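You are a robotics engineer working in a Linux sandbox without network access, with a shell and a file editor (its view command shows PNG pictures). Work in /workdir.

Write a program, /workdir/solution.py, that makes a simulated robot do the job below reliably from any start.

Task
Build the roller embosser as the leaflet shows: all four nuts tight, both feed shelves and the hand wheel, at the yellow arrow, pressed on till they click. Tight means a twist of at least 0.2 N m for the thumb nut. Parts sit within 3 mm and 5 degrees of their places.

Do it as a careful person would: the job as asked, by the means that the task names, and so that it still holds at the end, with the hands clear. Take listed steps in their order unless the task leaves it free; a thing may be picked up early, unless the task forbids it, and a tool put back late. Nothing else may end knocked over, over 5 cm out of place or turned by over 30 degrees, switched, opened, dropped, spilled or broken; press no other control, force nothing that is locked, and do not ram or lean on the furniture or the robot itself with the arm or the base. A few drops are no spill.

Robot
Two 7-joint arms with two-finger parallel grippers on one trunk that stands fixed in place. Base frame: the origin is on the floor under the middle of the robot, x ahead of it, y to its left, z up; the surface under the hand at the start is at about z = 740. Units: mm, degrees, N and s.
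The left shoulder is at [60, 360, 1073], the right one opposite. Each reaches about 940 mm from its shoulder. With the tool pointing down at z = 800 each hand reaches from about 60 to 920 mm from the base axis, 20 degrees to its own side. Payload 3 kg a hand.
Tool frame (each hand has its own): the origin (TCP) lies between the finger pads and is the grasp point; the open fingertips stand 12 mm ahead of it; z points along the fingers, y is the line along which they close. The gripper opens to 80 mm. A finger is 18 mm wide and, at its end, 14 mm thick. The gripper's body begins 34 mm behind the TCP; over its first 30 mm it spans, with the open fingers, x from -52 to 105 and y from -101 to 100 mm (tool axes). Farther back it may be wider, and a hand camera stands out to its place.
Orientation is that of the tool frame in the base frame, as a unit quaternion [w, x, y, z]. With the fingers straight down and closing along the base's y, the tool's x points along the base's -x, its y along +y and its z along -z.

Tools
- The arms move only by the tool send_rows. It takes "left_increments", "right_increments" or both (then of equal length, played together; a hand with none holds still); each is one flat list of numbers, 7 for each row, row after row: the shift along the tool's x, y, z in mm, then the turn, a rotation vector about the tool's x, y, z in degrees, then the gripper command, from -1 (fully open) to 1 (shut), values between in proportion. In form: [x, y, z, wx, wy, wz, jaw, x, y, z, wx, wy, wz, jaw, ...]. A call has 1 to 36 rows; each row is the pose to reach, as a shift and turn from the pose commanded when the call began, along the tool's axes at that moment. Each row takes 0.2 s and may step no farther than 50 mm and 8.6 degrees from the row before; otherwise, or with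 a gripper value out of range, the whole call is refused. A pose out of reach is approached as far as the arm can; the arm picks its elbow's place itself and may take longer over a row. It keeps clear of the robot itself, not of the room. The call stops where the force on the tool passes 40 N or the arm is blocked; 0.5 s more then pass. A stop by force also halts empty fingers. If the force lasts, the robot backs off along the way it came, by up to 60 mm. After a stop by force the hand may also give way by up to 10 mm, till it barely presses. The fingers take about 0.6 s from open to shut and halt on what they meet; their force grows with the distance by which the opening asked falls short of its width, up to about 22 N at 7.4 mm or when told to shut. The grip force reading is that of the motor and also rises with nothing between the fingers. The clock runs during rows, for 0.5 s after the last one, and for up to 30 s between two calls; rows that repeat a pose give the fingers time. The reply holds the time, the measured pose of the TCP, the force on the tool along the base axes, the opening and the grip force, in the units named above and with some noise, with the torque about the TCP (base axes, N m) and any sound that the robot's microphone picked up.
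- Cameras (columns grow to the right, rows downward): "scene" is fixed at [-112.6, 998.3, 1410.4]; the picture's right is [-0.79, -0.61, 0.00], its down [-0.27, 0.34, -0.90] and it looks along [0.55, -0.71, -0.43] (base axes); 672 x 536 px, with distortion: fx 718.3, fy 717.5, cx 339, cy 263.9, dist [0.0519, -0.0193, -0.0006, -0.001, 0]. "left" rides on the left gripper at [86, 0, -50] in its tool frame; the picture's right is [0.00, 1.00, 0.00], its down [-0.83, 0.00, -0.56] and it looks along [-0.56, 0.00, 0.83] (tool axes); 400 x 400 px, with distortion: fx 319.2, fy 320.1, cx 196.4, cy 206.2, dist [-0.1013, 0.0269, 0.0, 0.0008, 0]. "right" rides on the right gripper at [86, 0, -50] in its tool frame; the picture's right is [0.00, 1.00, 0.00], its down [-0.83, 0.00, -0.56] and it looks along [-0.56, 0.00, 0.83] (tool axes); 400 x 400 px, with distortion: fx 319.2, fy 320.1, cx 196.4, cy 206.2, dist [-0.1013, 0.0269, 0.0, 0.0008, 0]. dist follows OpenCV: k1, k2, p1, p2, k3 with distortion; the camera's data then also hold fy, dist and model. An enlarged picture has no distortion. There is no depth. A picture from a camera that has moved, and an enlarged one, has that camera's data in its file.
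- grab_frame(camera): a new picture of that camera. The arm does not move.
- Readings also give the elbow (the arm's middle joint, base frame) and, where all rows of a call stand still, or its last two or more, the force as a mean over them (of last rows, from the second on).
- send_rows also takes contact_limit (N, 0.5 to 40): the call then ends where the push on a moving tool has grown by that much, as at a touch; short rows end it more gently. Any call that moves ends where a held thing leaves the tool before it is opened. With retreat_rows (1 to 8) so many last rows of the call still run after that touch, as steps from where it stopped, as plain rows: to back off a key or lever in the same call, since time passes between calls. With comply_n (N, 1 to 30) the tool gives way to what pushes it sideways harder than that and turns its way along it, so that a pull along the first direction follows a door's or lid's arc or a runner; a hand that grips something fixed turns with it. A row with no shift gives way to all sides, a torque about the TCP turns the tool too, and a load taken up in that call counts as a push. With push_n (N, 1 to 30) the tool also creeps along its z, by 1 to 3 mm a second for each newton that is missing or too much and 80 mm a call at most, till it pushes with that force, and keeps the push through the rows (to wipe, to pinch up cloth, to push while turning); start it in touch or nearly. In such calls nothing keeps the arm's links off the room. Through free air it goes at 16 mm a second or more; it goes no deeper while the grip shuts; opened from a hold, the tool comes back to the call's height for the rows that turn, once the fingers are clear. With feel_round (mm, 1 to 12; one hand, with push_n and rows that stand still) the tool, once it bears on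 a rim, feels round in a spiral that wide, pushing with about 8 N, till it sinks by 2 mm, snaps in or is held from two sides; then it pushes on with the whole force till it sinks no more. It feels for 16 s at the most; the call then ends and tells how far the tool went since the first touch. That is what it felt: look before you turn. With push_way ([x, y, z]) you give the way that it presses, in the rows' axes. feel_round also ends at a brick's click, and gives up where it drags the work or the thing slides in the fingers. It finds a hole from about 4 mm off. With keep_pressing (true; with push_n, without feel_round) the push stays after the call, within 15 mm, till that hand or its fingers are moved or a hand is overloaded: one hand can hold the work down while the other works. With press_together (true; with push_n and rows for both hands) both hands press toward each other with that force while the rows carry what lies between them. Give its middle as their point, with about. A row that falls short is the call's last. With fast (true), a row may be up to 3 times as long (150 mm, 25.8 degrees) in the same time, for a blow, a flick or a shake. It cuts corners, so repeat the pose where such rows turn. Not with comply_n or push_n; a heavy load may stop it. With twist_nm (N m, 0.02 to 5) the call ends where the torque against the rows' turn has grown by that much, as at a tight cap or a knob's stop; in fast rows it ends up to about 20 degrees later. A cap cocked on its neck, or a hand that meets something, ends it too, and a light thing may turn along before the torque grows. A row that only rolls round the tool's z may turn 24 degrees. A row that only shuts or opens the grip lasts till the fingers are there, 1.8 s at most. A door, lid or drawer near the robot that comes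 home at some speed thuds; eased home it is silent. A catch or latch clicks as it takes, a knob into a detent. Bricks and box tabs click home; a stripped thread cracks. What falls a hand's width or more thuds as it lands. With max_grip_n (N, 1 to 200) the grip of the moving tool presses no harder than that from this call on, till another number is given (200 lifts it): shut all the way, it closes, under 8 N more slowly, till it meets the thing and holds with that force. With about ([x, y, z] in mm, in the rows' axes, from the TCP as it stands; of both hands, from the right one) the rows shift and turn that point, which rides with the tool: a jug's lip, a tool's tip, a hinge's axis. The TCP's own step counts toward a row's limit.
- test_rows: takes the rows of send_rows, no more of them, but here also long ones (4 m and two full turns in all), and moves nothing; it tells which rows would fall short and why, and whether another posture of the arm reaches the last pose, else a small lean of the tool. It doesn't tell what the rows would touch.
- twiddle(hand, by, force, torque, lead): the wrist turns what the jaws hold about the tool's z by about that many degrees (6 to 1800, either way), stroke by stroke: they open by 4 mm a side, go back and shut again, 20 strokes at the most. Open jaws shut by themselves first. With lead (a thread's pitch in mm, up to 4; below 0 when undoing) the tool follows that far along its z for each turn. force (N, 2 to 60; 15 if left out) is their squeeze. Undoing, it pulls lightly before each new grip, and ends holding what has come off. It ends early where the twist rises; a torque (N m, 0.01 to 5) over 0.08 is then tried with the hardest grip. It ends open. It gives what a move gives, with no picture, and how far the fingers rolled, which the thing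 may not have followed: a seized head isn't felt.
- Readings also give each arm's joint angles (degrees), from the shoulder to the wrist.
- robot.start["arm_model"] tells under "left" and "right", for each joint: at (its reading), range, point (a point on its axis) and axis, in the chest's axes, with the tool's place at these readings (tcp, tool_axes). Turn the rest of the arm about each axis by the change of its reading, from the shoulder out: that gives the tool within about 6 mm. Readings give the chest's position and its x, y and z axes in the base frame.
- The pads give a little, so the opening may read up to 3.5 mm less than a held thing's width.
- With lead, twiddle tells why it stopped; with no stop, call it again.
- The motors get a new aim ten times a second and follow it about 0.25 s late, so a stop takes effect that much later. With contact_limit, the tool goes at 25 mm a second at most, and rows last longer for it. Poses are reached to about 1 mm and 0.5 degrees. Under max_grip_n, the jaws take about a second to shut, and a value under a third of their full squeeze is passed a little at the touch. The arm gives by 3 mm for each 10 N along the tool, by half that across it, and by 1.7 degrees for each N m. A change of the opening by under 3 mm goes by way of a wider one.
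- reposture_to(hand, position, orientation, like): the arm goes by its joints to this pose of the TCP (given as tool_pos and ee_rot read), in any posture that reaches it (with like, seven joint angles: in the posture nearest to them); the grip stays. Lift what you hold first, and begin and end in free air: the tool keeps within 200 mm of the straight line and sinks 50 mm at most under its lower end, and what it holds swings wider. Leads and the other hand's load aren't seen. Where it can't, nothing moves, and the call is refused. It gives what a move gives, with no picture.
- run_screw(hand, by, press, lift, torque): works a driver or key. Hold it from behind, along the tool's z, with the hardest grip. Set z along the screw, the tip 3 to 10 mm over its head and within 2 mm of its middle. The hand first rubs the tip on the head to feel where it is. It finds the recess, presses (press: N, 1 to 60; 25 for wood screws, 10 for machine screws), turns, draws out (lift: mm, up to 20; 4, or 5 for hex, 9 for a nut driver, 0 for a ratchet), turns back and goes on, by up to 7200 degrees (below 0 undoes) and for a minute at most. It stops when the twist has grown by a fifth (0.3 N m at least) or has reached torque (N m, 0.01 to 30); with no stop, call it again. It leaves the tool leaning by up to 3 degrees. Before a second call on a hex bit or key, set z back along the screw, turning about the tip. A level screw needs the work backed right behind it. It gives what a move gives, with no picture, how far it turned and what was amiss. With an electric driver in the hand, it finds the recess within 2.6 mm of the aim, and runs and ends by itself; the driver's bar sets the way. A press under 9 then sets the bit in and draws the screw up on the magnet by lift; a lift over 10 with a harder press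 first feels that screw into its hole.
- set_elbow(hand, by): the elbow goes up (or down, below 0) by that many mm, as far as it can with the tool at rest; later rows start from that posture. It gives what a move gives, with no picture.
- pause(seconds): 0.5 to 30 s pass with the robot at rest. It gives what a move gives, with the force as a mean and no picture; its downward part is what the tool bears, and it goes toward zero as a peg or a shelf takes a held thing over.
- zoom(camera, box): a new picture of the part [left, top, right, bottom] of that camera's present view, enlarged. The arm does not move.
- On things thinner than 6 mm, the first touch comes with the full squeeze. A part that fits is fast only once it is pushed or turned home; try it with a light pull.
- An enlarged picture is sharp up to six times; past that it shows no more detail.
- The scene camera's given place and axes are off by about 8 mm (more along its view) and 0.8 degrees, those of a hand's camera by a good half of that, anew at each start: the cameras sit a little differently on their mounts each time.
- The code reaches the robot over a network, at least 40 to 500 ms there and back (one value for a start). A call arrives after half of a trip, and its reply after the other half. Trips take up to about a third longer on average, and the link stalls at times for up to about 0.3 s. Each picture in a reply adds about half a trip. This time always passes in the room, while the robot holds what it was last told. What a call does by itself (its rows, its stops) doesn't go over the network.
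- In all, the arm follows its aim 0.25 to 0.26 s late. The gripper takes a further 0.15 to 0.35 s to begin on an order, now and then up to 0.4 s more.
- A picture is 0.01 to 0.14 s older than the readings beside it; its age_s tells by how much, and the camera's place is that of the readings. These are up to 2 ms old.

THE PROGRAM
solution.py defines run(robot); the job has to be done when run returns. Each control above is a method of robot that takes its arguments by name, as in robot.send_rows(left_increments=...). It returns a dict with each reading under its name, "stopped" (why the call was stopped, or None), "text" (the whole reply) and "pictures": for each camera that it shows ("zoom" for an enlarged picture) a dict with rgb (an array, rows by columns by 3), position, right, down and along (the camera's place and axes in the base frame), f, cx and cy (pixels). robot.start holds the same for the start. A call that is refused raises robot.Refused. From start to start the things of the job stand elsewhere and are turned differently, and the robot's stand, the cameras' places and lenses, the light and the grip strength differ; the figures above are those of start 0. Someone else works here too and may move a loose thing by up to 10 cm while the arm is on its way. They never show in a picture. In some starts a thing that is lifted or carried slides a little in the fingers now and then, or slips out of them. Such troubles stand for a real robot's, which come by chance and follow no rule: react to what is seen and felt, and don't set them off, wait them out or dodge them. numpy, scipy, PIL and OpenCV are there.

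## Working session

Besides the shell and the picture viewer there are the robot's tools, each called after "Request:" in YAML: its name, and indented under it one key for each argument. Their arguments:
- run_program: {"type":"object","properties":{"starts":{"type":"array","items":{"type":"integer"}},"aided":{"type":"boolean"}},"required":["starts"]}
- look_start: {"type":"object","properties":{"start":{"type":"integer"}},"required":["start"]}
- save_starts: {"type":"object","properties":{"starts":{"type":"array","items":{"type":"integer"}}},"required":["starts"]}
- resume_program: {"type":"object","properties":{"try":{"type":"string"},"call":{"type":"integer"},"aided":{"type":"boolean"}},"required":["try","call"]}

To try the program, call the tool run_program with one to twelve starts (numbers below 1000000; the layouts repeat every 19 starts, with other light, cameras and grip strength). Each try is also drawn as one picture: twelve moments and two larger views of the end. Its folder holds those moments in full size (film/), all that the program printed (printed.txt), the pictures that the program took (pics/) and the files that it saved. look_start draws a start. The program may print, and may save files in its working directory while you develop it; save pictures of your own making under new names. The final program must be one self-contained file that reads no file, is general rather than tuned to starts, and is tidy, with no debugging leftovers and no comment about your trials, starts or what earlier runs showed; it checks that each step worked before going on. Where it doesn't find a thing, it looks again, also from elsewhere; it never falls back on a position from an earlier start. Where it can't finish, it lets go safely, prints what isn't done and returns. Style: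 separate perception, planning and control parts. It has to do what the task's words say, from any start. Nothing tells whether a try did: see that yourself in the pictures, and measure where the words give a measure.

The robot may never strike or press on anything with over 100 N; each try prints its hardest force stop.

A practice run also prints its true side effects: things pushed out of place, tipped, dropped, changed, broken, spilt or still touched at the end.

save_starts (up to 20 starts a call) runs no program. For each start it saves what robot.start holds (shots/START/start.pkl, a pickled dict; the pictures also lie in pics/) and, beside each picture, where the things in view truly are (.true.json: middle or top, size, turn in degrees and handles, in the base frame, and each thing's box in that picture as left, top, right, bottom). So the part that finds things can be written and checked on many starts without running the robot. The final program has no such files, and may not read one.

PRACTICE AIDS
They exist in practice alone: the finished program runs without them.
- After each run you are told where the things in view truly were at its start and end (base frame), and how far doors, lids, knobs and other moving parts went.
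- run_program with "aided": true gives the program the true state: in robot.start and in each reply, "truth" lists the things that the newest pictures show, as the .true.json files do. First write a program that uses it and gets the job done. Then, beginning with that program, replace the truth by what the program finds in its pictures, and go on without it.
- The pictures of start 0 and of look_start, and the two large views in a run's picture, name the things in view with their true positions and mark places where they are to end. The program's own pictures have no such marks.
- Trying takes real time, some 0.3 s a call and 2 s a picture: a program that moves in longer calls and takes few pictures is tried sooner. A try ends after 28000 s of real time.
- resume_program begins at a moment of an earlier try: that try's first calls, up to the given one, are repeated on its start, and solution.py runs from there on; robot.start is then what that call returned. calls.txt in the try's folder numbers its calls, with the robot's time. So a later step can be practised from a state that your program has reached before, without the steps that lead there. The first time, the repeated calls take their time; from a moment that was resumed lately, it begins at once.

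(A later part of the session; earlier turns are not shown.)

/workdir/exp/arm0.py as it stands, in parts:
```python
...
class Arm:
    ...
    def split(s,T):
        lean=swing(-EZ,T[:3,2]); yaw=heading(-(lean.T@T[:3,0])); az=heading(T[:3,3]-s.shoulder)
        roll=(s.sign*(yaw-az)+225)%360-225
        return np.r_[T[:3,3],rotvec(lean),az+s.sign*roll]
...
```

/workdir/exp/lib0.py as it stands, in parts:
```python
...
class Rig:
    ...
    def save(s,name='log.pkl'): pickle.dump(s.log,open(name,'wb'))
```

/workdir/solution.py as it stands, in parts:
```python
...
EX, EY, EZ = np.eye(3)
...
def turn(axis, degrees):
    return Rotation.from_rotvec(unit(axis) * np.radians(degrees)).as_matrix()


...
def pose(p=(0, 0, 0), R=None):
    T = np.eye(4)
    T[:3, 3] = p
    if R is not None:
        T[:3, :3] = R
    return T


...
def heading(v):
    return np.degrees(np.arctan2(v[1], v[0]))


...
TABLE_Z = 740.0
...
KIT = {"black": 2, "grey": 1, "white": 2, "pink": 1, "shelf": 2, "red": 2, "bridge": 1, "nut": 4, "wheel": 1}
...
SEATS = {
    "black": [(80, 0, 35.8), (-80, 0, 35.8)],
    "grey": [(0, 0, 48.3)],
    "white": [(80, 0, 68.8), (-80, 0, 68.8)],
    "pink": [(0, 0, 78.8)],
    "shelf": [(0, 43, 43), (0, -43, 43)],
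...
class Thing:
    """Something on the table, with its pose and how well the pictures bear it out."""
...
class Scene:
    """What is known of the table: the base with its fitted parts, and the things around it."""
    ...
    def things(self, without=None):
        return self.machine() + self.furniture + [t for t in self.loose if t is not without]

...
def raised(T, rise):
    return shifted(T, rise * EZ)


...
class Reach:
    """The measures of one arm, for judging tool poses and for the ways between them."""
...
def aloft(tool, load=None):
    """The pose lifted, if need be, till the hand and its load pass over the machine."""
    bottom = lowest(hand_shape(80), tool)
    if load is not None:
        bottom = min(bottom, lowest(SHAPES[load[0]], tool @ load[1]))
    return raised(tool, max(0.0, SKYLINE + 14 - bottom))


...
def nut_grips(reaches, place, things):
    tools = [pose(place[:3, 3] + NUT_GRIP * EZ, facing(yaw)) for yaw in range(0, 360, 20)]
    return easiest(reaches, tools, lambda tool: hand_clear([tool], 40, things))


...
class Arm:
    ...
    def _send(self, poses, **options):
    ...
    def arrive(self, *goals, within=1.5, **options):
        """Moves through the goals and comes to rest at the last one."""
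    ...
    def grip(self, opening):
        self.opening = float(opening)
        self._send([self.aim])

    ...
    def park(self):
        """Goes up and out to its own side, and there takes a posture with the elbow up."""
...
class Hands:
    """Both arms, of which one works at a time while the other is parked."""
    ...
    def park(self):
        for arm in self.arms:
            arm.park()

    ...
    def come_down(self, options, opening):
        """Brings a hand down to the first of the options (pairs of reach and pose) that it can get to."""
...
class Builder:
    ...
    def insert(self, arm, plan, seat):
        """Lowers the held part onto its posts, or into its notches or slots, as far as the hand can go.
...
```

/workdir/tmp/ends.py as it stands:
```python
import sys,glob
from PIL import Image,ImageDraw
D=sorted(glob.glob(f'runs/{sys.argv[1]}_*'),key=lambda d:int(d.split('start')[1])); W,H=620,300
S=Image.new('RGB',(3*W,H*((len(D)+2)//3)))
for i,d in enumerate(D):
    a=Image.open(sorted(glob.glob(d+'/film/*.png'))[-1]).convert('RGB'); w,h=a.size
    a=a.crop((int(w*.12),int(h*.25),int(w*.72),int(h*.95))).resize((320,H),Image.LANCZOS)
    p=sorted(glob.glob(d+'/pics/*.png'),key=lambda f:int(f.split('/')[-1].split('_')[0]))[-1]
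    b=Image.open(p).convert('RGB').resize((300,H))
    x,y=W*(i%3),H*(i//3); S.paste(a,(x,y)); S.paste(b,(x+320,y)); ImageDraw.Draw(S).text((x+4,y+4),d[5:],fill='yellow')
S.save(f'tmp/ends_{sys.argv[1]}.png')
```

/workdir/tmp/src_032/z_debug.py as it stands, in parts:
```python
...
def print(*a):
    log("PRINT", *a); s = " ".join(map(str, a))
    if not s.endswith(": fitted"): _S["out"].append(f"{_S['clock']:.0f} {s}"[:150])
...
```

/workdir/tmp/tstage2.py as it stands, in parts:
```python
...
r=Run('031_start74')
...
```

View /workdir/tmp/ends_032.png

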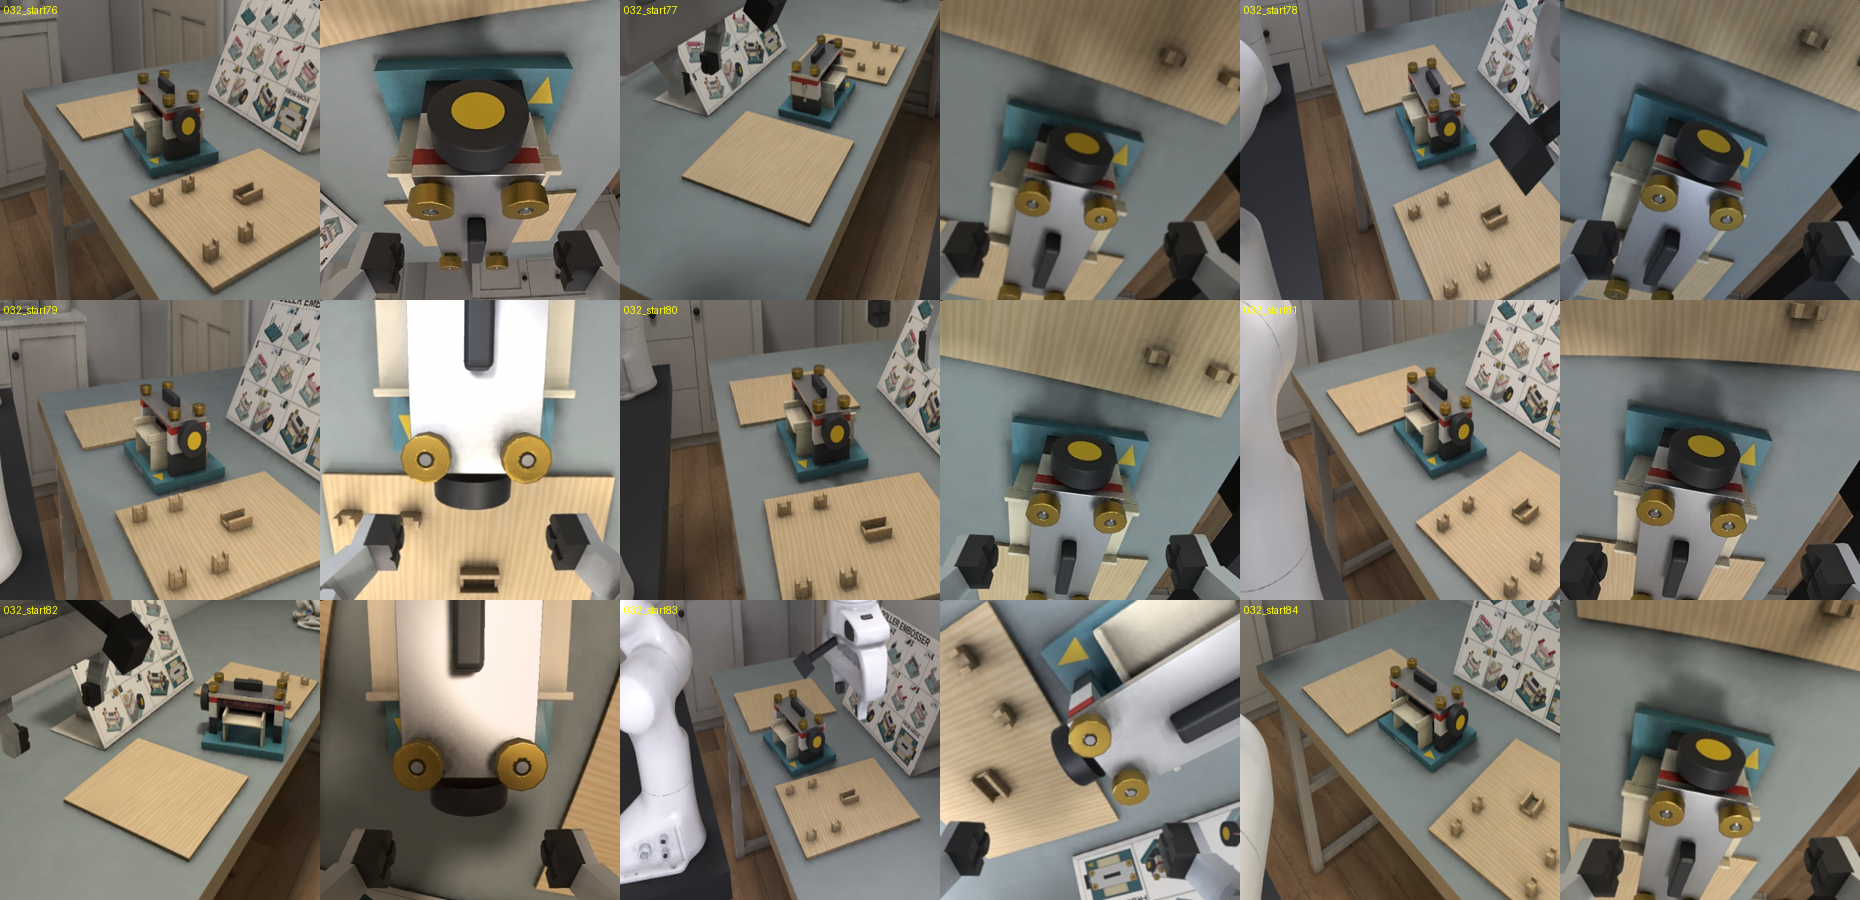

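```bash
cd /workdir && tail -75 runs/032_start83/calls.txt | awk '{printf "%s:%s:%s ", $1,$2,substr($4,1,4)}'; echo; ls runs/032_start83/pics | sort -n | tail -16; python - <<'E'
import glob,json
from PIL import Image,ImageDraw
P=sorted(glob.glob('runs/032_start83/pics/*.png'),key=lambda f:int(f.split('/')[-1].split('_')[0]))[-10:]
S=Image.new('RGB',(1600,640))
for i,p in enumerate(P):
    S.paste(Image.open(p).convert('RGB').resize((320,320)),(320*(i%5),320*(i//5))); ImageDraw.Draw(S).text((320*(i%5)+3,320*(i//5)+3),p.split('/')[-1],fill='yellow')
S.save('tmp/s83.png')
E
```

```text
1033:2211.4:send 1034:2212.3:send 1035:2212.4:grab 1036:2213.4:send 1037:2216.9:send 1038:2217.9:repo 1039:2218.7:send 1040:2218.9:test 1041:2221.6:send 1042:2222.4:send 1043:2222.4:grab 1044:2222.6:test 1045:2225.3:send 1046:2226.1:send 1047:2226.1:grab 1048:2226.7:test 1049:2231.7:send 1050:2232.8:send 1051:2237.0:send 1052:2237.7:send 1053:2237.8:grab 1054:2238.6:send 1055:2241.2:send 1056:2242.8:send 1057:2244.0:send 1058:2246.9:send 1059:2249.9:send 1060:2250.7:send 1061:2250.7:grab 1062:2252.2:send 1063:2253.0:send 1064:2253.0:grab 1065:2254.3:send 1066:2255.0:send 1067:2257.0:send 1068:2257.8:send 1069:2262.2:send 1070:2263.7:send 1071:2264.6:send 1072:2265.6:send 1073:2269.2:send 1074:2270.3:repo 1075:2271.1:send 1076:2271.3:test 1077:2275.0:send 1078:2275.8:send 1079:2276.5:send 1080:2276.6:grab 1081:2276.7:test 1082:2281.5:send 1083:2282.3:send 1084:2282.3:grab 1085:2283.2:send 1086:2288.0:send 1087:2289.1:send 1088:2290.3:repo 1089:2291.1:send 1090:2291.9:send 1091:2292.1:test 1092:2295.0:send 1093:2295.8:send 1094:2295.8:grab 1095:2296.0:test 1096:2298.7:send 1097:2299.5:send 1098:2299.5:grab 1099:2299.6:test 1100:2303.8:send 1101:2304.6:send 1102:2304.6:grab 1103:2305.2:grab 1104:2306.2:send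 1105:2308.9:send 1106:2310.0:repo 1107:2310.8:send 
1129_right.json
1129_right.png
1132_right.json
1132_right.png
1148_right.json
1148_right.png
1152_right.json
1152_right.png
1162_right.json
1162_right.png
1166_right.json
1166_right.png
1170_right.json
1170_right.png
1171_right.json
1171_right.png
```

View /workdir/tmp/s83.png

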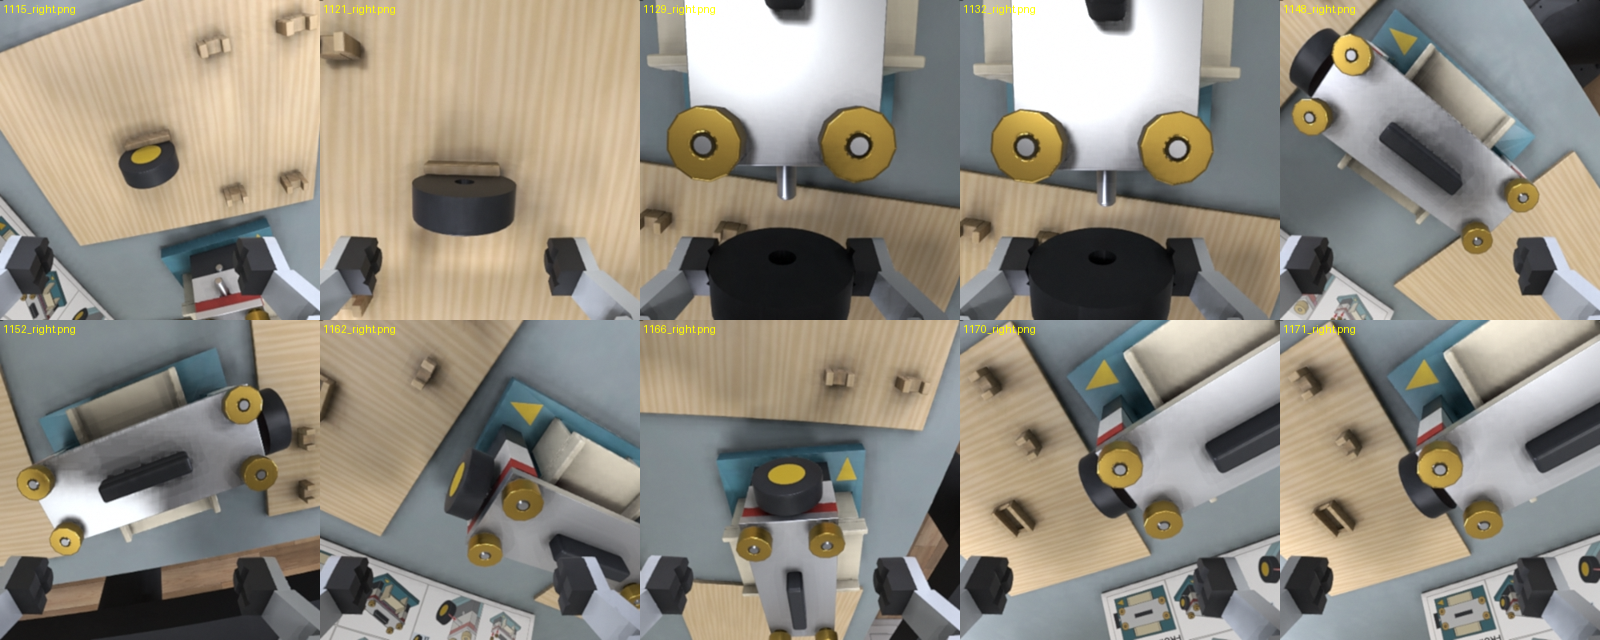

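Request:
run_program:
  starts: [85,86,87,88,89,90,91,92,93]
  aided: false

```text
start 85: the program ran to its end; ended at 2530 s after 1212 calls; force stops 0; side effects: none; picture: runs/033_start85/film.png
truly, at the start (base frame, mm): embosser base middle [440.0, 0.0, 800.0], turned -90.0 degrees; black foot block middle [481.0, 357.0, 766.0], turned 139.0 degrees; white bearing block middle [255.0, 401.0, 755.0], turned -173.0 degrees; red pressure block middle [313.0, -43.0, 746.0], turned -12.0 degrees; black foot block middle [440.0, 225.0, 766.0], turned -106.0 degrees; white bearing block middle [588.0, -24.0, 755.0], turned 5.0 degrees; red pressure block middle [345.0, 440.0, 746.0], turned -95.0 degrees; grey rubber roller middle [313.0, -273.0, 767.0], turned 170.0 degrees; pink star roller middle [375.0, -295.0, 767.0], turned 170.0 degrees; bridge plate middle [542.0, -313.0, 762.0], turned -100.0 degrees; cream feed shelf middle [470.0, 441.0, 773.0], turned 5.0 degrees; cream feed shelf middle [280.0, 198.0, 777.0], turned -131.0 degrees; thumb nut middle [554.0, 194.0, 756.0], turned 126.0 degrees; thumb nut middle [476.0, 116.0, 752.0], turned 2.0 degrees; thumb nut middle [448.0, 175.0, 756.0], turned 90.0 degrees; thumb nut middle [324.0, 94.0, 748.0], turned 52.0 degrees
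truly, at the end (base frame, mm): embosser base middle [439.0, 1.0, 800.0], turned -90.0 degrees; white bearing block middle [439.0, 82.0, 809.0], turned -90.0 degrees; red pressure block middle [439.0, -79.0, 830.0], turned 90.0 degrees; black foot block middle [439.0, 80.0, 776.0], turned -90.0 degrees; white bearing block middle [440.0, -79.0, 809.0], turned -90.0 degrees; red pressure block middle [438.0, 82.0, 830.0], turned -90.0 degrees; grey rubber roller middle [440.0, -1.0, 788.0], turned -180.0 degrees; pink star roller middle [439.0, -8.0, 819.0], turned -180.0 degrees; bridge plate middle [438.0, 1.0, 850.0], turned -90.0 degrees; cream feed shelf middle [482.0, 1.0, 783.0], turned -90.0 degrees; cream feed shelf middle [396.0, 1.0, 783.0], turned 91.0 degrees; thumb nut middle [413.0, -79.0, 852.0], turned 79.0 degrees; thumb nut middle [464.0, 81.0, 852.0], turned 171.0 degrees; thumb nut middle [412.0, 81.0, 852.0], turned 33.0 degrees; thumb nut middle [465.0, -79.0, 852.0], turned -40.0 degrees; black hand wheel middle [439.0, -105.0, 819.0], turned 0.0 degrees
black foot block: fitted
black foot block: fitted
grey roller: fitted
white bearing block: fitted
white bearing block: setting it down elsewhere for a better grip
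white bearing block: fitted
pink roller: fitted
feed shelf: fitted
feed shelf: fitted
red pressure block: fitted
red pressure block: setting it down elsewhere for a better grip
red pressure block: fitted
bridge plate: fitted
thumb nut: fitted
thumb nut: fitted
thumb nut: it slipped out of the fingers
thumb nut: fitted
thumb nut: setting it down elsewhere for a better grip
thumb nut: setting it down elsewhere for a better grip
thumb nut: fitted
hand wheel: fitted
The embosser is built.

start 86: the program ran to its end; ended at 2469 s after 1142 calls; force stops 1, the hardest at 40 N; side effects: none; picture: runs/033_start86/film.png
truly, at the start (base frame, mm): embosser base middle [493.0, -110.0, 800.0], turned 158.0 degrees; black foot block middle [670.0, -114.0, 758.0], turned -9.0 degrees; white bearing block middle [725.0, 171.0, 759.0], turned 84.0 degrees; red pressure block middle [510.0, 367.0, 746.0], turned -122.0 degrees; black foot block middle [710.0, 311.0, 758.0], turned 93.0 degrees; white bearing block middle [594.0, 251.0, 763.0], turned -114.0 degrees; red pressure block middle [414.0, 183.0, 754.0], turned -105.0 degrees; grey rubber roller middle [407.0, -369.0, 767.0], turned 175.0 degrees; pink star roller middle [471.0, -386.0, 767.0], turned 175.0 degrees; bridge plate middle [648.0, -430.0, 762.0], turned -109.0 degrees; cream feed shelf middle [394.0, 283.0, 777.0], turned -118.0 degrees; cream feed shelf middle [400.0, 83.0, 777.0], turned -149.0 degrees; thumb nut middle [650.0, 140.0, 756.0], turned 120.0 degrees; thumb nut middle [631.0, 27.0, 751.0], turned -177.0 degrees; thumb nut middle [548.0, 75.0, 756.0], turned 90.0 degrees; thumb nut middle [503.0, 50.0, 756.0], turned 43.0 degrees
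truly, at the end (base frame, mm): embosser base middle [490.0, -109.0, 800.0], turned 158.0 degrees; black foot block middle [416.0, -78.0, 776.0], turned 158.0 degrees; white bearing block middle [565.0, -138.0, 809.0], turned -22.0 degrees; red pressure block middle [416.0, -79.0, 830.0], turned 158.0 degrees; black foot block middle [564.0, -139.0, 776.0], turned -22.0 degrees; white bearing block middle [416.0, -78.0, 809.0], turned 158.0 degrees; red pressure block middle [565.0, -138.0, 830.0], turned 158.0 degrees; grey rubber roller middle [490.0, -108.0, 788.0], turned -112.0 degrees; pink star roller middle [482.0, -104.0, 819.0], turned 68.0 degrees; bridge plate middle [491.0, -109.0, 850.0], turned -22.0 degrees; cream feed shelf middle [474.0, -149.0, 783.0], turned 159.0 degrees; cream feed shelf middle [506.0, -69.0, 783.0], turned 158.0 degrees; thumb nut middle [574.0, -114.0, 852.0], turned 98.0 degrees; thumb nut middle [406.0, -103.0, 852.0], turned 117.0 degrees; thumb nut middle [425.0, -55.0, 852.0], turned 68.0 degrees; thumb nut middle [555.0, -162.0, 852.0], turned -18.0 degrees
black foot block: setting it down elsewhere for a better grip
black foot block: fitted
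black foot block: fitted
grey roller: fitted
white bearing block: fitted
white bearing block: fitted
pink roller: fitted
feed shelf: fitted
feed shelf: fitted
red pressure block: fitted
red pressure block: fitted
bridge plate: fitted
thumb nut: fitted
thumb nut: fitted
thumb nut: fitted
thumb nut: fitted
hand wheel: fitted
The embosser is built.

start 87: the program ran to its end; ended at 2365 s after 1114 calls; force stops 0; side effects: none; picture: runs/033_start87/film.png
truly, at the start (base frame, mm): embosser base middle [472.0, -105.0, 800.0], turned -90.0 degrees; black foot block middle [446.0, 349.0, 758.0], turned -115.0 degrees; white bearing block middle [608.0, -73.0, 755.0], turned -22.0 degrees; red pressure block middle [740.0, 140.0, 746.0], turned -166.0 degrees; black foot block middle [588.0, 354.0, 758.0], turned -78.0 degrees; white bearing block middle [589.0, 114.0, 763.0], turned -11.0 degrees; red pressure block middle [452.0, 130.0, 754.0], turned -8.0 degrees; grey rubber roller middle [363.0, -354.0, 767.0], turned 172.0 degrees; pink star roller middle [426.0, -375.0, 767.0], turned 172.0 degrees; bridge plate middle [594.0, -387.0, 762.0], turned -98.0 degrees; cream feed shelf middle [357.0, 213.0, 777.0], turned -169.0 degrees; cream feed shelf middle [336.0, -67.0, 773.0], turned -73.0 degrees; thumb nut middle [634.0, 10.0, 748.0], turned -86.0 degrees; thumb nut middle [528.0, 14.0, 752.0], turned -9.0 degrees; thumb nut middle [501.0, 191.0, 756.0], turned 125.0 degrees; thumb nut middle [378.0, 141.0, 756.0], turned -102.0 degrees
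truly, at the end (base frame, mm): embosser base middle [467.0, -104.0, 800.0], turned -90.0 degrees; black foot block middle [468.0, -24.0, 776.0], turned -90.0 degrees; white bearing block middle [468.0, -185.0, 809.0], turned -90.0 degrees; red pressure block middle [468.0, -24.0, 830.0], turned -90.0 degrees; black foot block middle [468.0, -185.0, 776.0], turned 90.0 degrees; white bearing block middle [468.0, -24.0, 809.0], turned -90.0 degrees; red pressure block middle [468.0, -185.0, 830.0], turned -90.0 degrees; grey rubber roller middle [468.0, -105.0, 788.0], turned -180.0 degrees; pink star roller middle [468.0, -114.0, 819.0], turned -180.0 degrees; bridge plate middle [467.0, -104.0, 850.0], turned -89.0 degrees; cream feed shelf middle [424.0, -105.0, 783.0], turned 90.0 degrees; cream feed shelf middle [510.0, -104.0, 783.0], turned -90.0 degrees; thumb nut middle [493.0, -24.0, 852.0], turned -57.0 degrees; thumb nut middle [442.0, -185.0, 852.0], turned 124.0 degrees; thumb nut middle [494.0, -184.0, 852.0], turned 47.0 degrees; thumb nut middle [441.0, -25.0, 852.0], turned -150.0 degrees
black foot block: fitted
black foot block: fitted
grey roller: fitted
white bearing block: fitted
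white bearing block: fitted
pink roller: fitted
feed shelf: fitted
feed shelf: fitted
red pressure block: fitted
red pressure block: fitted
bridge plate: fitted
thumb nut: fitted
thumb nut: fitted
thumb nut: fitted
thumb nut: setting it down elsewhere for a better grip
thumb nut: setting it down elsewhere for a better grip
thumb nut: fitted
hand wheel: fitted
The embosser is built.

start 88: the program ran to its end; ended at 2492 s after 1170 calls; force stops 0; side effects: none; picture: runs/033_start88/film.png
truly, at the start (base frame, mm): embosser base middle [581.0, -40.0, 800.0], turned -88.0 degrees; black foot block middle [657.0, 299.0, 766.0], turned -15.0 degrees; white bearing block middle [404.0, 201.0, 755.0], turned -164.0 degrees; red pressure block middle [514.0, 153.0, 754.0], turned -164.0 degrees; black foot block middle [724.0, 423.0, 758.0], turned 46.0 degrees; white bearing block middle [482.0, 390.0, 755.0], turned 62.0 degrees; red pressure block middle [430.0, 46.0, 746.0], turned -86.0 degrees; grey rubber roller middle [465.0, -307.0, 767.0], turned 172.0 degrees; pink star roller middle [528.0, -327.0, 767.0], turned 172.0 degrees; bridge plate middle [695.0, -338.0, 762.0], turned -98.0 degrees; cream feed shelf middle [837.0, 221.0, 773.0], turned -16.0 degrees; cream feed shelf middle [432.0, -82.0, 773.0], turned -57.0 degrees; thumb nut middle [754.0, 92.0, 752.0], turned 90.0 degrees; thumb nut middle [665.0, 135.0, 756.0], turned 140.0 degrees; thumb nut middle [595.0, 160.0, 756.0], turned -149.0 degrees; thumb nut middle [572.0, 225.0, 756.0], turned 54.0 degrees
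truly, at the end (base frame, mm): embosser base middle [577.0, -41.0, 800.0], turned -90.0 degrees; black foot block middle [578.0, -121.0, 776.0], turned 90.0 degrees; white bearing block middle [578.0, -121.0, 809.0], turned 90.0 degrees; red pressure block middle [577.0, 40.0, 830.0], turned -90.0 degrees; white bearing block middle [577.0, 40.0, 809.0], turned 90.0 degrees; red pressure block middle [578.0, -121.0, 830.0], turned -90.0 degrees; grey rubber roller middle [578.0, -41.0, 788.0], turned -180.0 degrees; pink star roller middle [577.0, -50.0, 819.0], turned -180.0 degrees; bridge plate middle [577.0, -41.0, 850.0], turned -89.0 degrees; cream feed shelf middle [620.0, -40.0, 783.0], turned 91.0 degrees; cream feed shelf middle [534.0, -41.0, 783.0], turned -90.0 degrees; thumb nut middle [604.0, -120.0, 852.0], turned -140.0 degrees; thumb nut middle [603.0, 40.0, 852.0], turned 90.0 degrees; thumb nut middle [551.0, 39.0, 852.0], turned 166.0 degrees; thumb nut middle [552.0, -121.0, 852.0], turned -5.0 degrees; black hand wheel middle [578.0, -147.0, 819.0], turned -180.0 degrees
black foot block: fitted
black foot block: fitted
grey roller: fitted
white bearing block: fitted
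white bearing block: fitted
pink roller: fitted
feed shelf: fitted
feed shelf: fitted
red pressure block: fitted
red pressure block: fitted
bridge plate: fitted
thumb nut: fitted
thumb nut: fitted
thumb nut: fitted
thumb nut: setting it down elsewhere for a better grip
thumb nut: setting it down elsewhere for a better grip
thumb nut: fitted
hand wheel: fitted
The embosser is built.

start 89: the program ran to its end; ended at 2395 s after 1124 calls; force stops 0; side effects: none; picture: runs/033_start89/film.png
truly, at the start (base frame, mm): embosser base middle [550.0, -147.0, 800.0], turned 76.0 degrees; black foot block middle [804.0, 165.0, 764.0], turned 57.0 degrees; white bearing block middle [532.0, 307.0, 755.0], turned -156.0 degrees; red pressure block middle [687.0, 33.0, 754.0], turned -90.0 degrees; black foot block middle [673.0, 124.0, 766.0], turned -137.0 degrees; white bearing block middle [767.0, 265.0, 755.0], turned -126.0 degrees; red pressure block middle [658.0, 287.0, 746.0], turned -65.0 degrees; grey rubber roller middle [521.0, -478.0, 767.0], turned -171.0 degrees; pink star roller middle [587.0, -479.0, 767.0], turned -171.0 degrees; bridge plate middle [767.0, -424.0, 762.0], turned 94.0 degrees; cream feed shelf middle [513.0, 90.0, 777.0], turned 13.0 degrees; cream feed shelf middle [756.0, -205.0, 773.0], turned -91.0 degrees; thumb nut middle [799.0, 59.0, 751.0], turned 36.0 degrees; thumb nut middle [700.0, -114.0, 748.0], turned 125.0 degrees; thumb nut middle [611.0, 69.0, 756.0], turned 161.0 degrees; thumb nut middle [592.0, 25.0, 756.0], turned 90.0 degrees
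truly, at the end (base frame, mm): embosser base middle [542.0, -147.0, 800.0], turned 75.0 degrees; red pressure block middle [521.0, -224.0, 830.0], turned -105.0 degrees; black foot block middle [521.0, -223.0, 776.0], turned -106.0 degrees; white bearing block middle [521.0, -224.0, 809.0], turned -105.0 degrees; grey rubber roller middle [543.0, -146.0, 788.0], turned 164.0 degrees; pink star roller middle [545.0, -137.0, 819.0], turned -15.0 degrees; bridge plate middle [543.0, -147.0, 850.0], turned 75.0 degrees; cream feed shelf middle [584.0, -158.0, 783.0], turned 75.0 degrees; cream feed shelf middle [501.0, -135.0, 783.0], turned 75.0 degrees; thumb nut middle [546.0, -231.0, 852.0], turned 158.0 degrees; thumb nut middle [496.0, -217.0, 852.0], turned 27.0 degrees; roller board middle [644.0, -458.0, 754.0], turned -81.0 degrees
black foot block: the fingers didn't get down to it
black foot block: fitted
black foot block: fitted
grey roller: fitted
white bearing block: fitted
white bearing block: fitted
pink roller: fitted
feed shelf: fitted
feed shelf: fitted
red pressure block: fitted
red pressure block: fitted
bridge plate: fitted
thumb nut: fitted
thumb nut: fitted
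thumb nut: fitted
thumb nut: setting it down elsewhere for a better grip
thumb nut: fitted
hand wheel: fitted
The embosser is built.

start 90: the program ran to its end; ended at 2641 s after 1245 calls; force stops 0; side effects: none; picture: runs/033_start90/film.png
truly, at the start (base frame, mm): embosser base middle [492.0, -51.0, 800.0], turned -90.0 degrees; black foot block middle [701.0, 317.0, 758.0], turned -119.0 degrees; white bearing block middle [494.0, 307.0, 763.0], turned 105.0 degrees; red pressure block middle [653.0, 396.0, 746.0], turned 63.0 degrees; black foot block middle [560.0, 189.0, 766.0], turned 4.0 degrees; white bearing block middle [665.0, 113.0, 750.0], turned -14.0 degrees; red pressure block middle [338.0, 308.0, 754.0], turned 118.0 degrees; grey rubber roller middle [361.0, -318.0, 767.0], turned 177.0 degrees; pink star roller middle [425.0, -332.0, 767.0], turned 177.0 degrees; bridge plate middle [564.0, -392.0, 762.0], turned -1.0 degrees; cream feed shelf middle [335.0, -94.0, 773.0], turned -136.0 degrees; cream feed shelf middle [377.0, 147.0, 781.0], turned -90.0 degrees; thumb nut middle [660.0, -27.0, 748.0], turned -65.0 degrees; thumb nut middle [599.0, 92.0, 756.0], turned 19.0 degrees; thumb nut middle [456.0, 67.0, 752.0], turned 173.0 degrees; thumb nut middle [436.0, 189.0, 756.0], turned 90.0 degrees
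truly, at the end (base frame, mm): embosser base middle [491.0, -48.0, 800.0], turned -92.0 degrees; white bearing block middle [495.0, 33.0, 809.0], turned 88.0 degrees; red pressure block middle [494.0, 33.0, 830.0], turned 88.0 degrees; black foot block middle [495.0, 32.0, 776.0], turned 88.0 degrees; white bearing block middle [489.0, -128.0, 809.0], turned -92.0 degrees; red pressure block middle [489.0, -128.0, 830.0], turned 88.0 degrees; grey rubber roller middle [492.0, -49.0, 788.0], turned 178.0 degrees; pink star roller middle [492.0, -57.0, 819.0], turned 178.0 degrees; bridge plate middle [492.0, -48.0, 850.0], turned 88.0 degrees; cream feed shelf middle [534.0, -49.0, 783.0], turned 88.0 degrees; cream feed shelf middle [448.0, -46.0, 783.0], turned 88.0 degrees; thumb nut middle [520.0, 31.0, 852.0], turned -44.0 degrees; thumb nut middle [515.0, -128.0, 852.0], turned -21.0 degrees; thumb nut middle [463.0, -127.0, 852.0], turned 61.0 degrees; thumb nut middle [468.0, 33.0, 852.0], turned 33.0 degrees; black hand wheel middle [489.0, -154.0, 819.0], turned 178.0 degrees
black foot block: fitted
black foot block: fitted
grey roller: fitted
white bearing block: fitted
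white bearing block: setting it down elsewhere for a better grip
white bearing block: setting it down elsewhere for a better grip
white bearing block: fitted
pink roller: fitted
feed shelf: fitted
feed shelf: fitted
red pressure block: fitted
red pressure block: fitted
bridge plate: fitted
thumb nut: fitted
thumb nut: fitted
thumb nut: fitted
thumb nut: setting it down elsewhere for a better grip
thumb nut: setting it down elsewhere for a better grip
thumb nut: fitted
thumb nut: it isn't tight yet
hand wheel: fitted
The embosser is built.

start 91: the program ran to its end; ended at 2552 s after 1207 calls; force stops 0; side effects: none; picture: runs/033_start91/film.png
truly, at the start (base frame, mm): embosser base middle [557.0, -76.0, 800.0], turned -177.0 degrees; black foot block middle [748.0, 223.0, 766.0], turned 150.0 degrees; white bearing block middle [834.0, 190.0, 755.0], turned -24.0 degrees; red pressure block middle [791.0, 384.0, 746.0], turned 139.0 degrees; black foot block middle [654.0, 205.0, 766.0], turned -91.0 degrees; white bearing block middle [544.0, 250.0, 763.0], turned -6.0 degrees; red pressure block middle [469.0, 200.0, 750.0], turned -175.0 degrees; grey rubber roller middle [509.0, -371.0, 767.0], turned -174.0 degrees; pink star roller middle [575.0, -374.0, 767.0], turned -174.0 degrees; bridge plate middle [740.0, -344.0, 762.0], turned -84.0 degrees; cream feed shelf middle [513.0, 372.0, 777.0], turned -40.0 degrees; cream feed shelf middle [504.0, 84.0, 777.0], turned -74.0 degrees; thumb nut middle [754.0, 77.0, 752.0], turned -64.0 degrees; thumb nut middle [707.0, 151.0, 756.0], turned -115.0 degrees; thumb nut middle [648.0, 125.0, 756.0], turned 90.0 degrees; thumb nut middle [592.0, 125.0, 756.0], turned 90.0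 degrees
truly, at the end (base frame, mm): embosser base middle [555.0, -74.0, 800.0], turned -179.0 degrees; black foot block middle [474.0, -75.0, 776.0], turned -179.0 degrees; white bearing block middle [474.0, -76.0, 809.0], turned 1.0 degrees; red pressure block middle [474.0, -76.0, 830.0], turned -179.0 degrees; black foot block middle [634.0, -72.0, 776.0], turned -179.0 degrees; white bearing block middle [635.0, -73.0, 809.0], turned 1.0 degrees; red pressure block middle [635.0, -72.0, 830.0], turned 1.0 degrees; grey rubber roller middle [554.0, -74.0, 788.0], turned 91.0 degrees; pink star roller middle [545.0, -74.0, 819.0], turned 91.0 degrees; bridge plate middle [555.0, -75.0, 850.0], turned 1.0 degrees; cream feed shelf middle [555.0, -117.0, 783.0], turned -179.0 degrees; cream feed shelf middle [554.0, -31.0, 783.0], turned 1.0 degrees; thumb nut middle [634.0, -47.0, 852.0], turned -51.0 degrees; thumb nut middle [475.0, -102.0, 852.0], turned -176.0 degrees; thumb nut middle [474.0, -50.0, 852.0], turned 35.0 degrees; thumb nut middle [635.0, -99.0, 852.0], turned 30.0 degrees
black foot block: fitted
black foot block: fitted
grey roller: fitted
white bearing block: fitted
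white bearing block: fitted
pink roller: fitted
feed shelf: fitted
feed shelf: it slipped out of the fingers
feed shelf: fitted
red pressure block: fitted
red pressure block: setting it down elsewhere for a better grip
red pressure block: fitted
bridge plate: fitted
thumb nut: fitted
thumb nut: fitted
thumb nut: fitted
thumb nut: setting it down elsewhere for a better grip
thumb nut: it slipped out of the fingers
thumb nut: fitted
hand wheel: fitted
The embosser is built.

start 92: the program ran to its end; ended at 3094 s after 1339 calls; force stops 0; side effects: none; picture: runs/033_start92/film.png
truly, at the start (base frame, mm): embosser base middle [559.0, -53.0, 800.0], turned 103.0 degrees; black foot block middle [605.0, 423.0, 758.0], turned -75.0 degrees; white bearing block middle [709.0, 176.0, 763.0], turned -5.0 degrees; red pressure block middle [803.0, 257.0, 746.0], turned 122.0 degrees; black foot block middle [890.0, 351.0, 758.0], turned 14.0 degrees; white bearing block middle [570.0, 265.0, 763.0], turned -60.0 degrees; red pressure block middle [686.0, 333.0, 754.0], turned 74.0 degrees; grey rubber roller middle [469.0, -342.0, 767.0], turned -175.0 degrees; pink star roller middle [535.0, -347.0, 767.0], turned -175.0 degrees; bridge plate middle [682.0, -412.0, 762.0], turned 174.0 degrees; cream feed shelf middle [442.0, 345.0, 777.0], turned 90.0 degrees; cream feed shelf middle [434.0, 150.0, 781.0], turned 112.0 degrees; thumb nut middle [743.0, -63.0, 748.0], turned 97.0 degrees; thumb nut middle [666.0, 151.0, 756.0], turned -87.0 degrees; thumb nut middle [598.0, 125.0, 756.0], turned 90.0 degrees; thumb nut middle [517.0, 121.0, 756.0], turned 116.0 degrees
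truly, at the end (base frame, mm): embosser base middle [555.0, -47.0, 800.0], turned 102.0 degrees; black foot block middle [572.0, -126.0, 776.0], turned 102.0 degrees; white bearing block middle [540.0, 32.0, 809.0], turned -79.0 degrees; black foot block middle [540.0, 32.0, 776.0], turned -78.0 degrees; white bearing block middle [572.0, -126.0, 809.0], turned 102.0 degrees; red pressure block middle [539.0, 32.0, 830.0], turned -78.0 degrees; pink star roller middle [554.0, -38.0, 819.0], turned 12.0 degrees; bridge plate middle [555.0, -48.0, 850.0], turned -78.0 degrees; cream feed shelf middle [597.0, -39.0, 783.0], turned 101.0 degrees; cream feed shelf middle [513.0, -56.0, 783.0], turned 102.0 degrees; thumb nut middle [546.0, -131.0, 852.0], turned 145.0 degrees; thumb nut middle [514.0, 26.0, 852.0], turned -131.0 degrees; thumb nut middle [565.0, 36.0, 852.0], turned 59.0 degrees; thumb nut middle [597.0, -120.0, 852.0], turned 42.0 degrees; black hand wheel middle [534.0, 57.0, 819.0], turned 12.0 degrees
black foot block: fitted
black foot block: setting it down elsewhere for a better grip
black foot block: fitted
grey roller: fitted
white bearing block: fitted
white bearing block: fitted
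pink roller: fitted
feed shelf: fitted
feed shelf: fitted
red pressure block: setting it down elsewhere for a better grip
red pressure block: fitted
red pressure block: fitted
bridge plate: fitted
thumb nut: fitted
thumb nut: fitted
thumb nut: fitted
thumb nut: the fingers didn't get hold of it
thumb nut: it is not where it was seen
thumb nut: fitted
thumb nut: it isn't tight yet
thumb nut: it isn't tight yet
thumb nut: it isn't tight yet
hand wheel: fitted
The embosser is built.

start 93: the program ran to its end; ended at 2284 s after 1024 calls; force stops 0; side effects: none; picture: runs/033_start93/film.png
truly, at the start (base frame, mm): embosser base middle [560.0, -42.0, 800.0], turned 98.0 degrees; black foot block middle [523.0, 420.0, 758.0], turned 95.0 degrees; white bearing block middle [390.0, 264.0, 763.0], turned -81.0 degrees; red pressure block middle [667.0, 256.0, 754.0], turned 0.0 degrees; black foot block middle [387.0, 36.0, 758.0], turned -48.0 degrees; white bearing block middle [775.0, 259.0, 755.0], turned -51.0 degrees; red pressure block middle [554.0, 279.0, 754.0], turned -71.0 degrees; grey rubber roller middle [411.0, -310.0, 767.0], turned -180.0 degrees; pink star roller middle [476.0, -321.0, 767.0], turned -180.0 degrees; bridge plate middle [707.0, -354.0, 761.0], turned 175.0 degrees; cream feed shelf middle [398.0, 370.0, 777.0], turned -78.0 degrees; cream feed shelf middle [436.0, 191.0, 781.0], turned 8.0 degrees; thumb nut middle [719.0, -61.0, 748.0], turned 64.0 degrees; thumb nut middle [593.0, 144.0, 756.0], turned -172.0 degrees; thumb nut middle [564.0, 212.0, 756.0], turned 74.0 degrees; thumb nut middle [526.0, 115.0, 756.0], turned 158.0 degrees
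truly, at the end (base frame, mm): embosser base middle [558.0, -41.0, 800.0], turned 98.0 degrees; black foot block middle [547.0, 38.0, 776.0], turned 98.0 degrees; white bearing block middle [570.0, -121.0, 809.0], turned -82.0 degrees; red pressure block middle [570.0, -121.0, 830.0], turned -82.0 degrees; black foot block middle [569.0, -121.0, 776.0], turned -82.0 degrees; white bearing block middle [547.0, 38.0, 809.0], turned 98.0 degrees; red pressure block middle [546.0, 38.0, 830.0], turned -82.0 degrees; grey rubber roller middle [558.0, -42.0, 788.0], turned -172.0 degrees; pink star roller middle [557.0, -32.0, 819.0], turned 8.0 degrees; bridge plate middle [558.0, -41.0, 850.0], turned -82.0 degrees; cream feed shelf middle [516.0, -48.0, 783.0], turned 99.0 degrees; cream feed shelf middle [601.0, -35.0, 783.0], turned -82.0 degrees; thumb nut middle [595.0, -117.0, 852.0], turned 53.0 degrees; thumb nut middle [544.0, -124.0, 852.0], turned 137.0 degrees; thumb nut middle [521.0, 34.0, 852.0], turned 26.0 degrees; thumb nut middle [573.0, 41.0, 852.0], turned 134.0 degrees
black foot block: fitted
black foot block: fitted
grey roller: fitted
white bearing block: setting it down elsewhere for a better grip
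white bearing block: fitted
white bearing block: fitted
pink roller: fitted
feed shelf: fitted
feed shelf: fitted
red pressure block: fitted
red pressure block: fitted
bridge plate: fitted
thumb nut: fitted
thumb nut: fitted
thumb nut: fitted
thumb nut: fitted
hand wheel: fitted
The embosser is built.
```

```bash
cd /workdir; python tmp/ends.py 033; grep -c "no click" runs/033_*/printed.txt | tr '\n' ' '; cmp solution.py tmp/final_032.py && echo same
```

```text
runs/033_start85/printed.txt:0 runs/033_start86/printed.txt:0 runs/033_start87/printed.txt:0 runs/033_start88/printed.txt:0 runs/033_start89/printed.txt:0 runs/033_start90/printed.txt:0 runs/033_start91/printed.txt:0 runs/033_start92/printed.txt:0 runs/033_start93/printed.txt:0 same
```

View /workdir/tmp/ends_033.png

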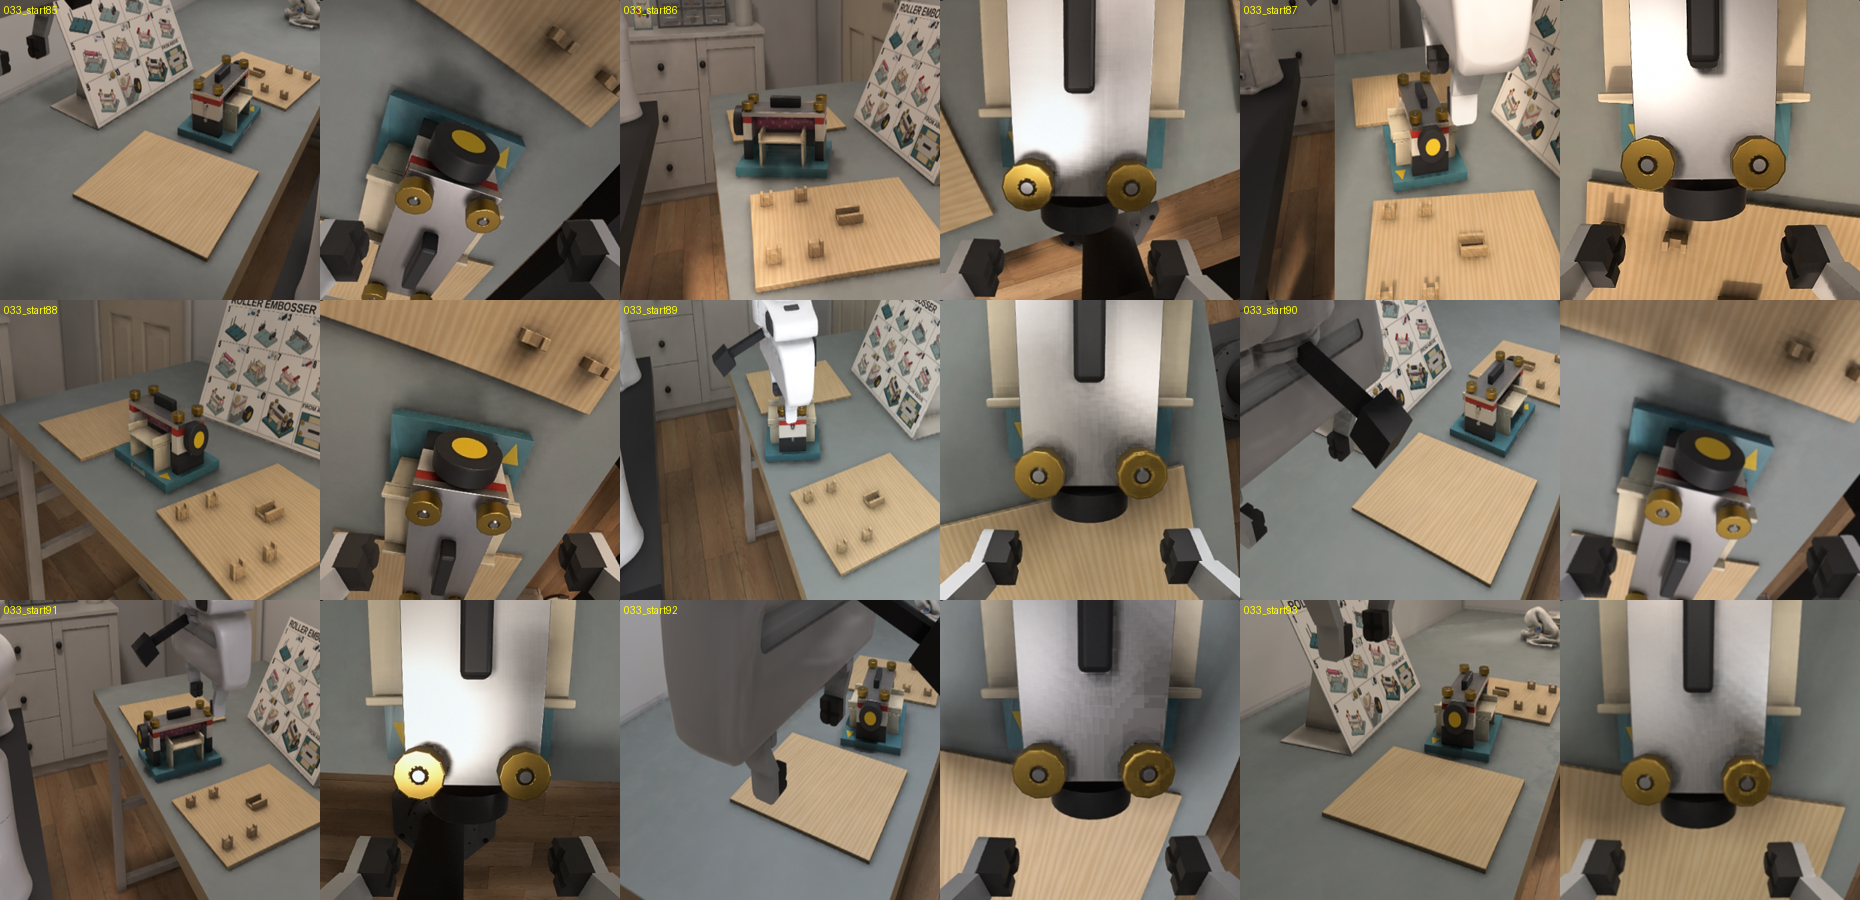

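```bash
cd /workdir && cat > exp/probe92.py <<'E'


def run(robot):
    scene = Scene()
    scene.base = pose((555.4, -47.2, TABLE_Z), turn(EZ, 101.7))
    scene.fitted = [(k, pose(p)) for k in KIT for p in SEATS[k]]
    scene.furniture = [Thing("leaflet", pose((781, -60, TABLE_Z)))]
    hands = Hands(robot, scene)
    for arm in hands.arms:
        arm.parked = True
    for xy in ((546, -131), (514, 26), (565, 36), (597, -120)):
        try:
            hands.park()
            arm = hands.come_down(nut_grips(hands.reaches, pose((*xy, 852)), scene.things()), 42)
            def torque(n=5):
                return float(np.mean([robot.pause(seconds=0.5)[arm.side + "_torque"][2] for _ in range(n)]))
            def yaw():
                T = robot.grab_frame(camera=arm.side).get("truth", [])
                N = [t for t in T if "nut" in t["name"]]
                return min(N, key=lambda t: np.hypot(*(np.array(t["centre"][:2]) - xy)))["yaw"] if N else None
            zero, y0 = torque(10), yaw()
            arm.grip(0)
            out = []
            for k in range(14):
                arm._send([arm.aim @ pose(R=turn(EZ, 0.7))] * 2)
                out.append(round(torque() - zero, 2))
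                if abs(out[-1]) >= 0.22: break
            held, y1 = torque(10) - zero, yaw()
            print(xy, arm.side, "grip", arm.squeeze, "yaw", y0, "CW", out, "held", round(held, 3), "yaw", y1)
            out = []
            for k in range(16):
                arm._send([arm.aim @ pose(R=turn(EZ, -1.5))] * 2)
                out.append(round(torque(3) - zero, 2))
            print("   CCW", out, "yaw", yaw())
            arm.grip(42)
            arm.arrive(aloft(raised(arm.aim, 20)), within=3)
        except Exception as e:
            print(xy, "probe failed", repr(e)[:200])
    hands.park()
E
cat tmp/final_032.py exp/probe92.py > solution.py; grep -h "FIND.*leaflet" runs/031_start73/log.txt | cut -c1-220; tail -1 runs/033_start92/calls.txt; cd tmp && python -c "
import sys; sys.path.insert(0,'..')
from solution import *
scene = Scene(); scene.base = pose((555.4, -47.2, TABLE_Z), turn(EZ, 101.7)); scene.fitted = [(k, pose(p)) for k in KIT for p in SEATS[k]]; scene.furniture = [Thing('leaflet', pose((781, -60, TABLE_Z)))]
for xy in ((546, -131), (514, 26), (565, 36), (597, -120)): r,T=next(nut_grips([Reach(1),Reach(-1)], pose((*xy, 852)), scene.things())); print(r.sign, round(heading(-T[:3,0])))"
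```

```text
[129] FIND 13s {'leaflet': 1, 'board': 2} [1, 2, 3, 4, 5, 6, 7, 8, 9, 10] board 0.60 [593, -330, 743] t0; board 0.58 [585, 210, 744] t0; leaflet 0.51 [794, -25, 741] t0
1339 3094.1 s send_rows
-1 40
-1 60
-1 60
-1 40
```

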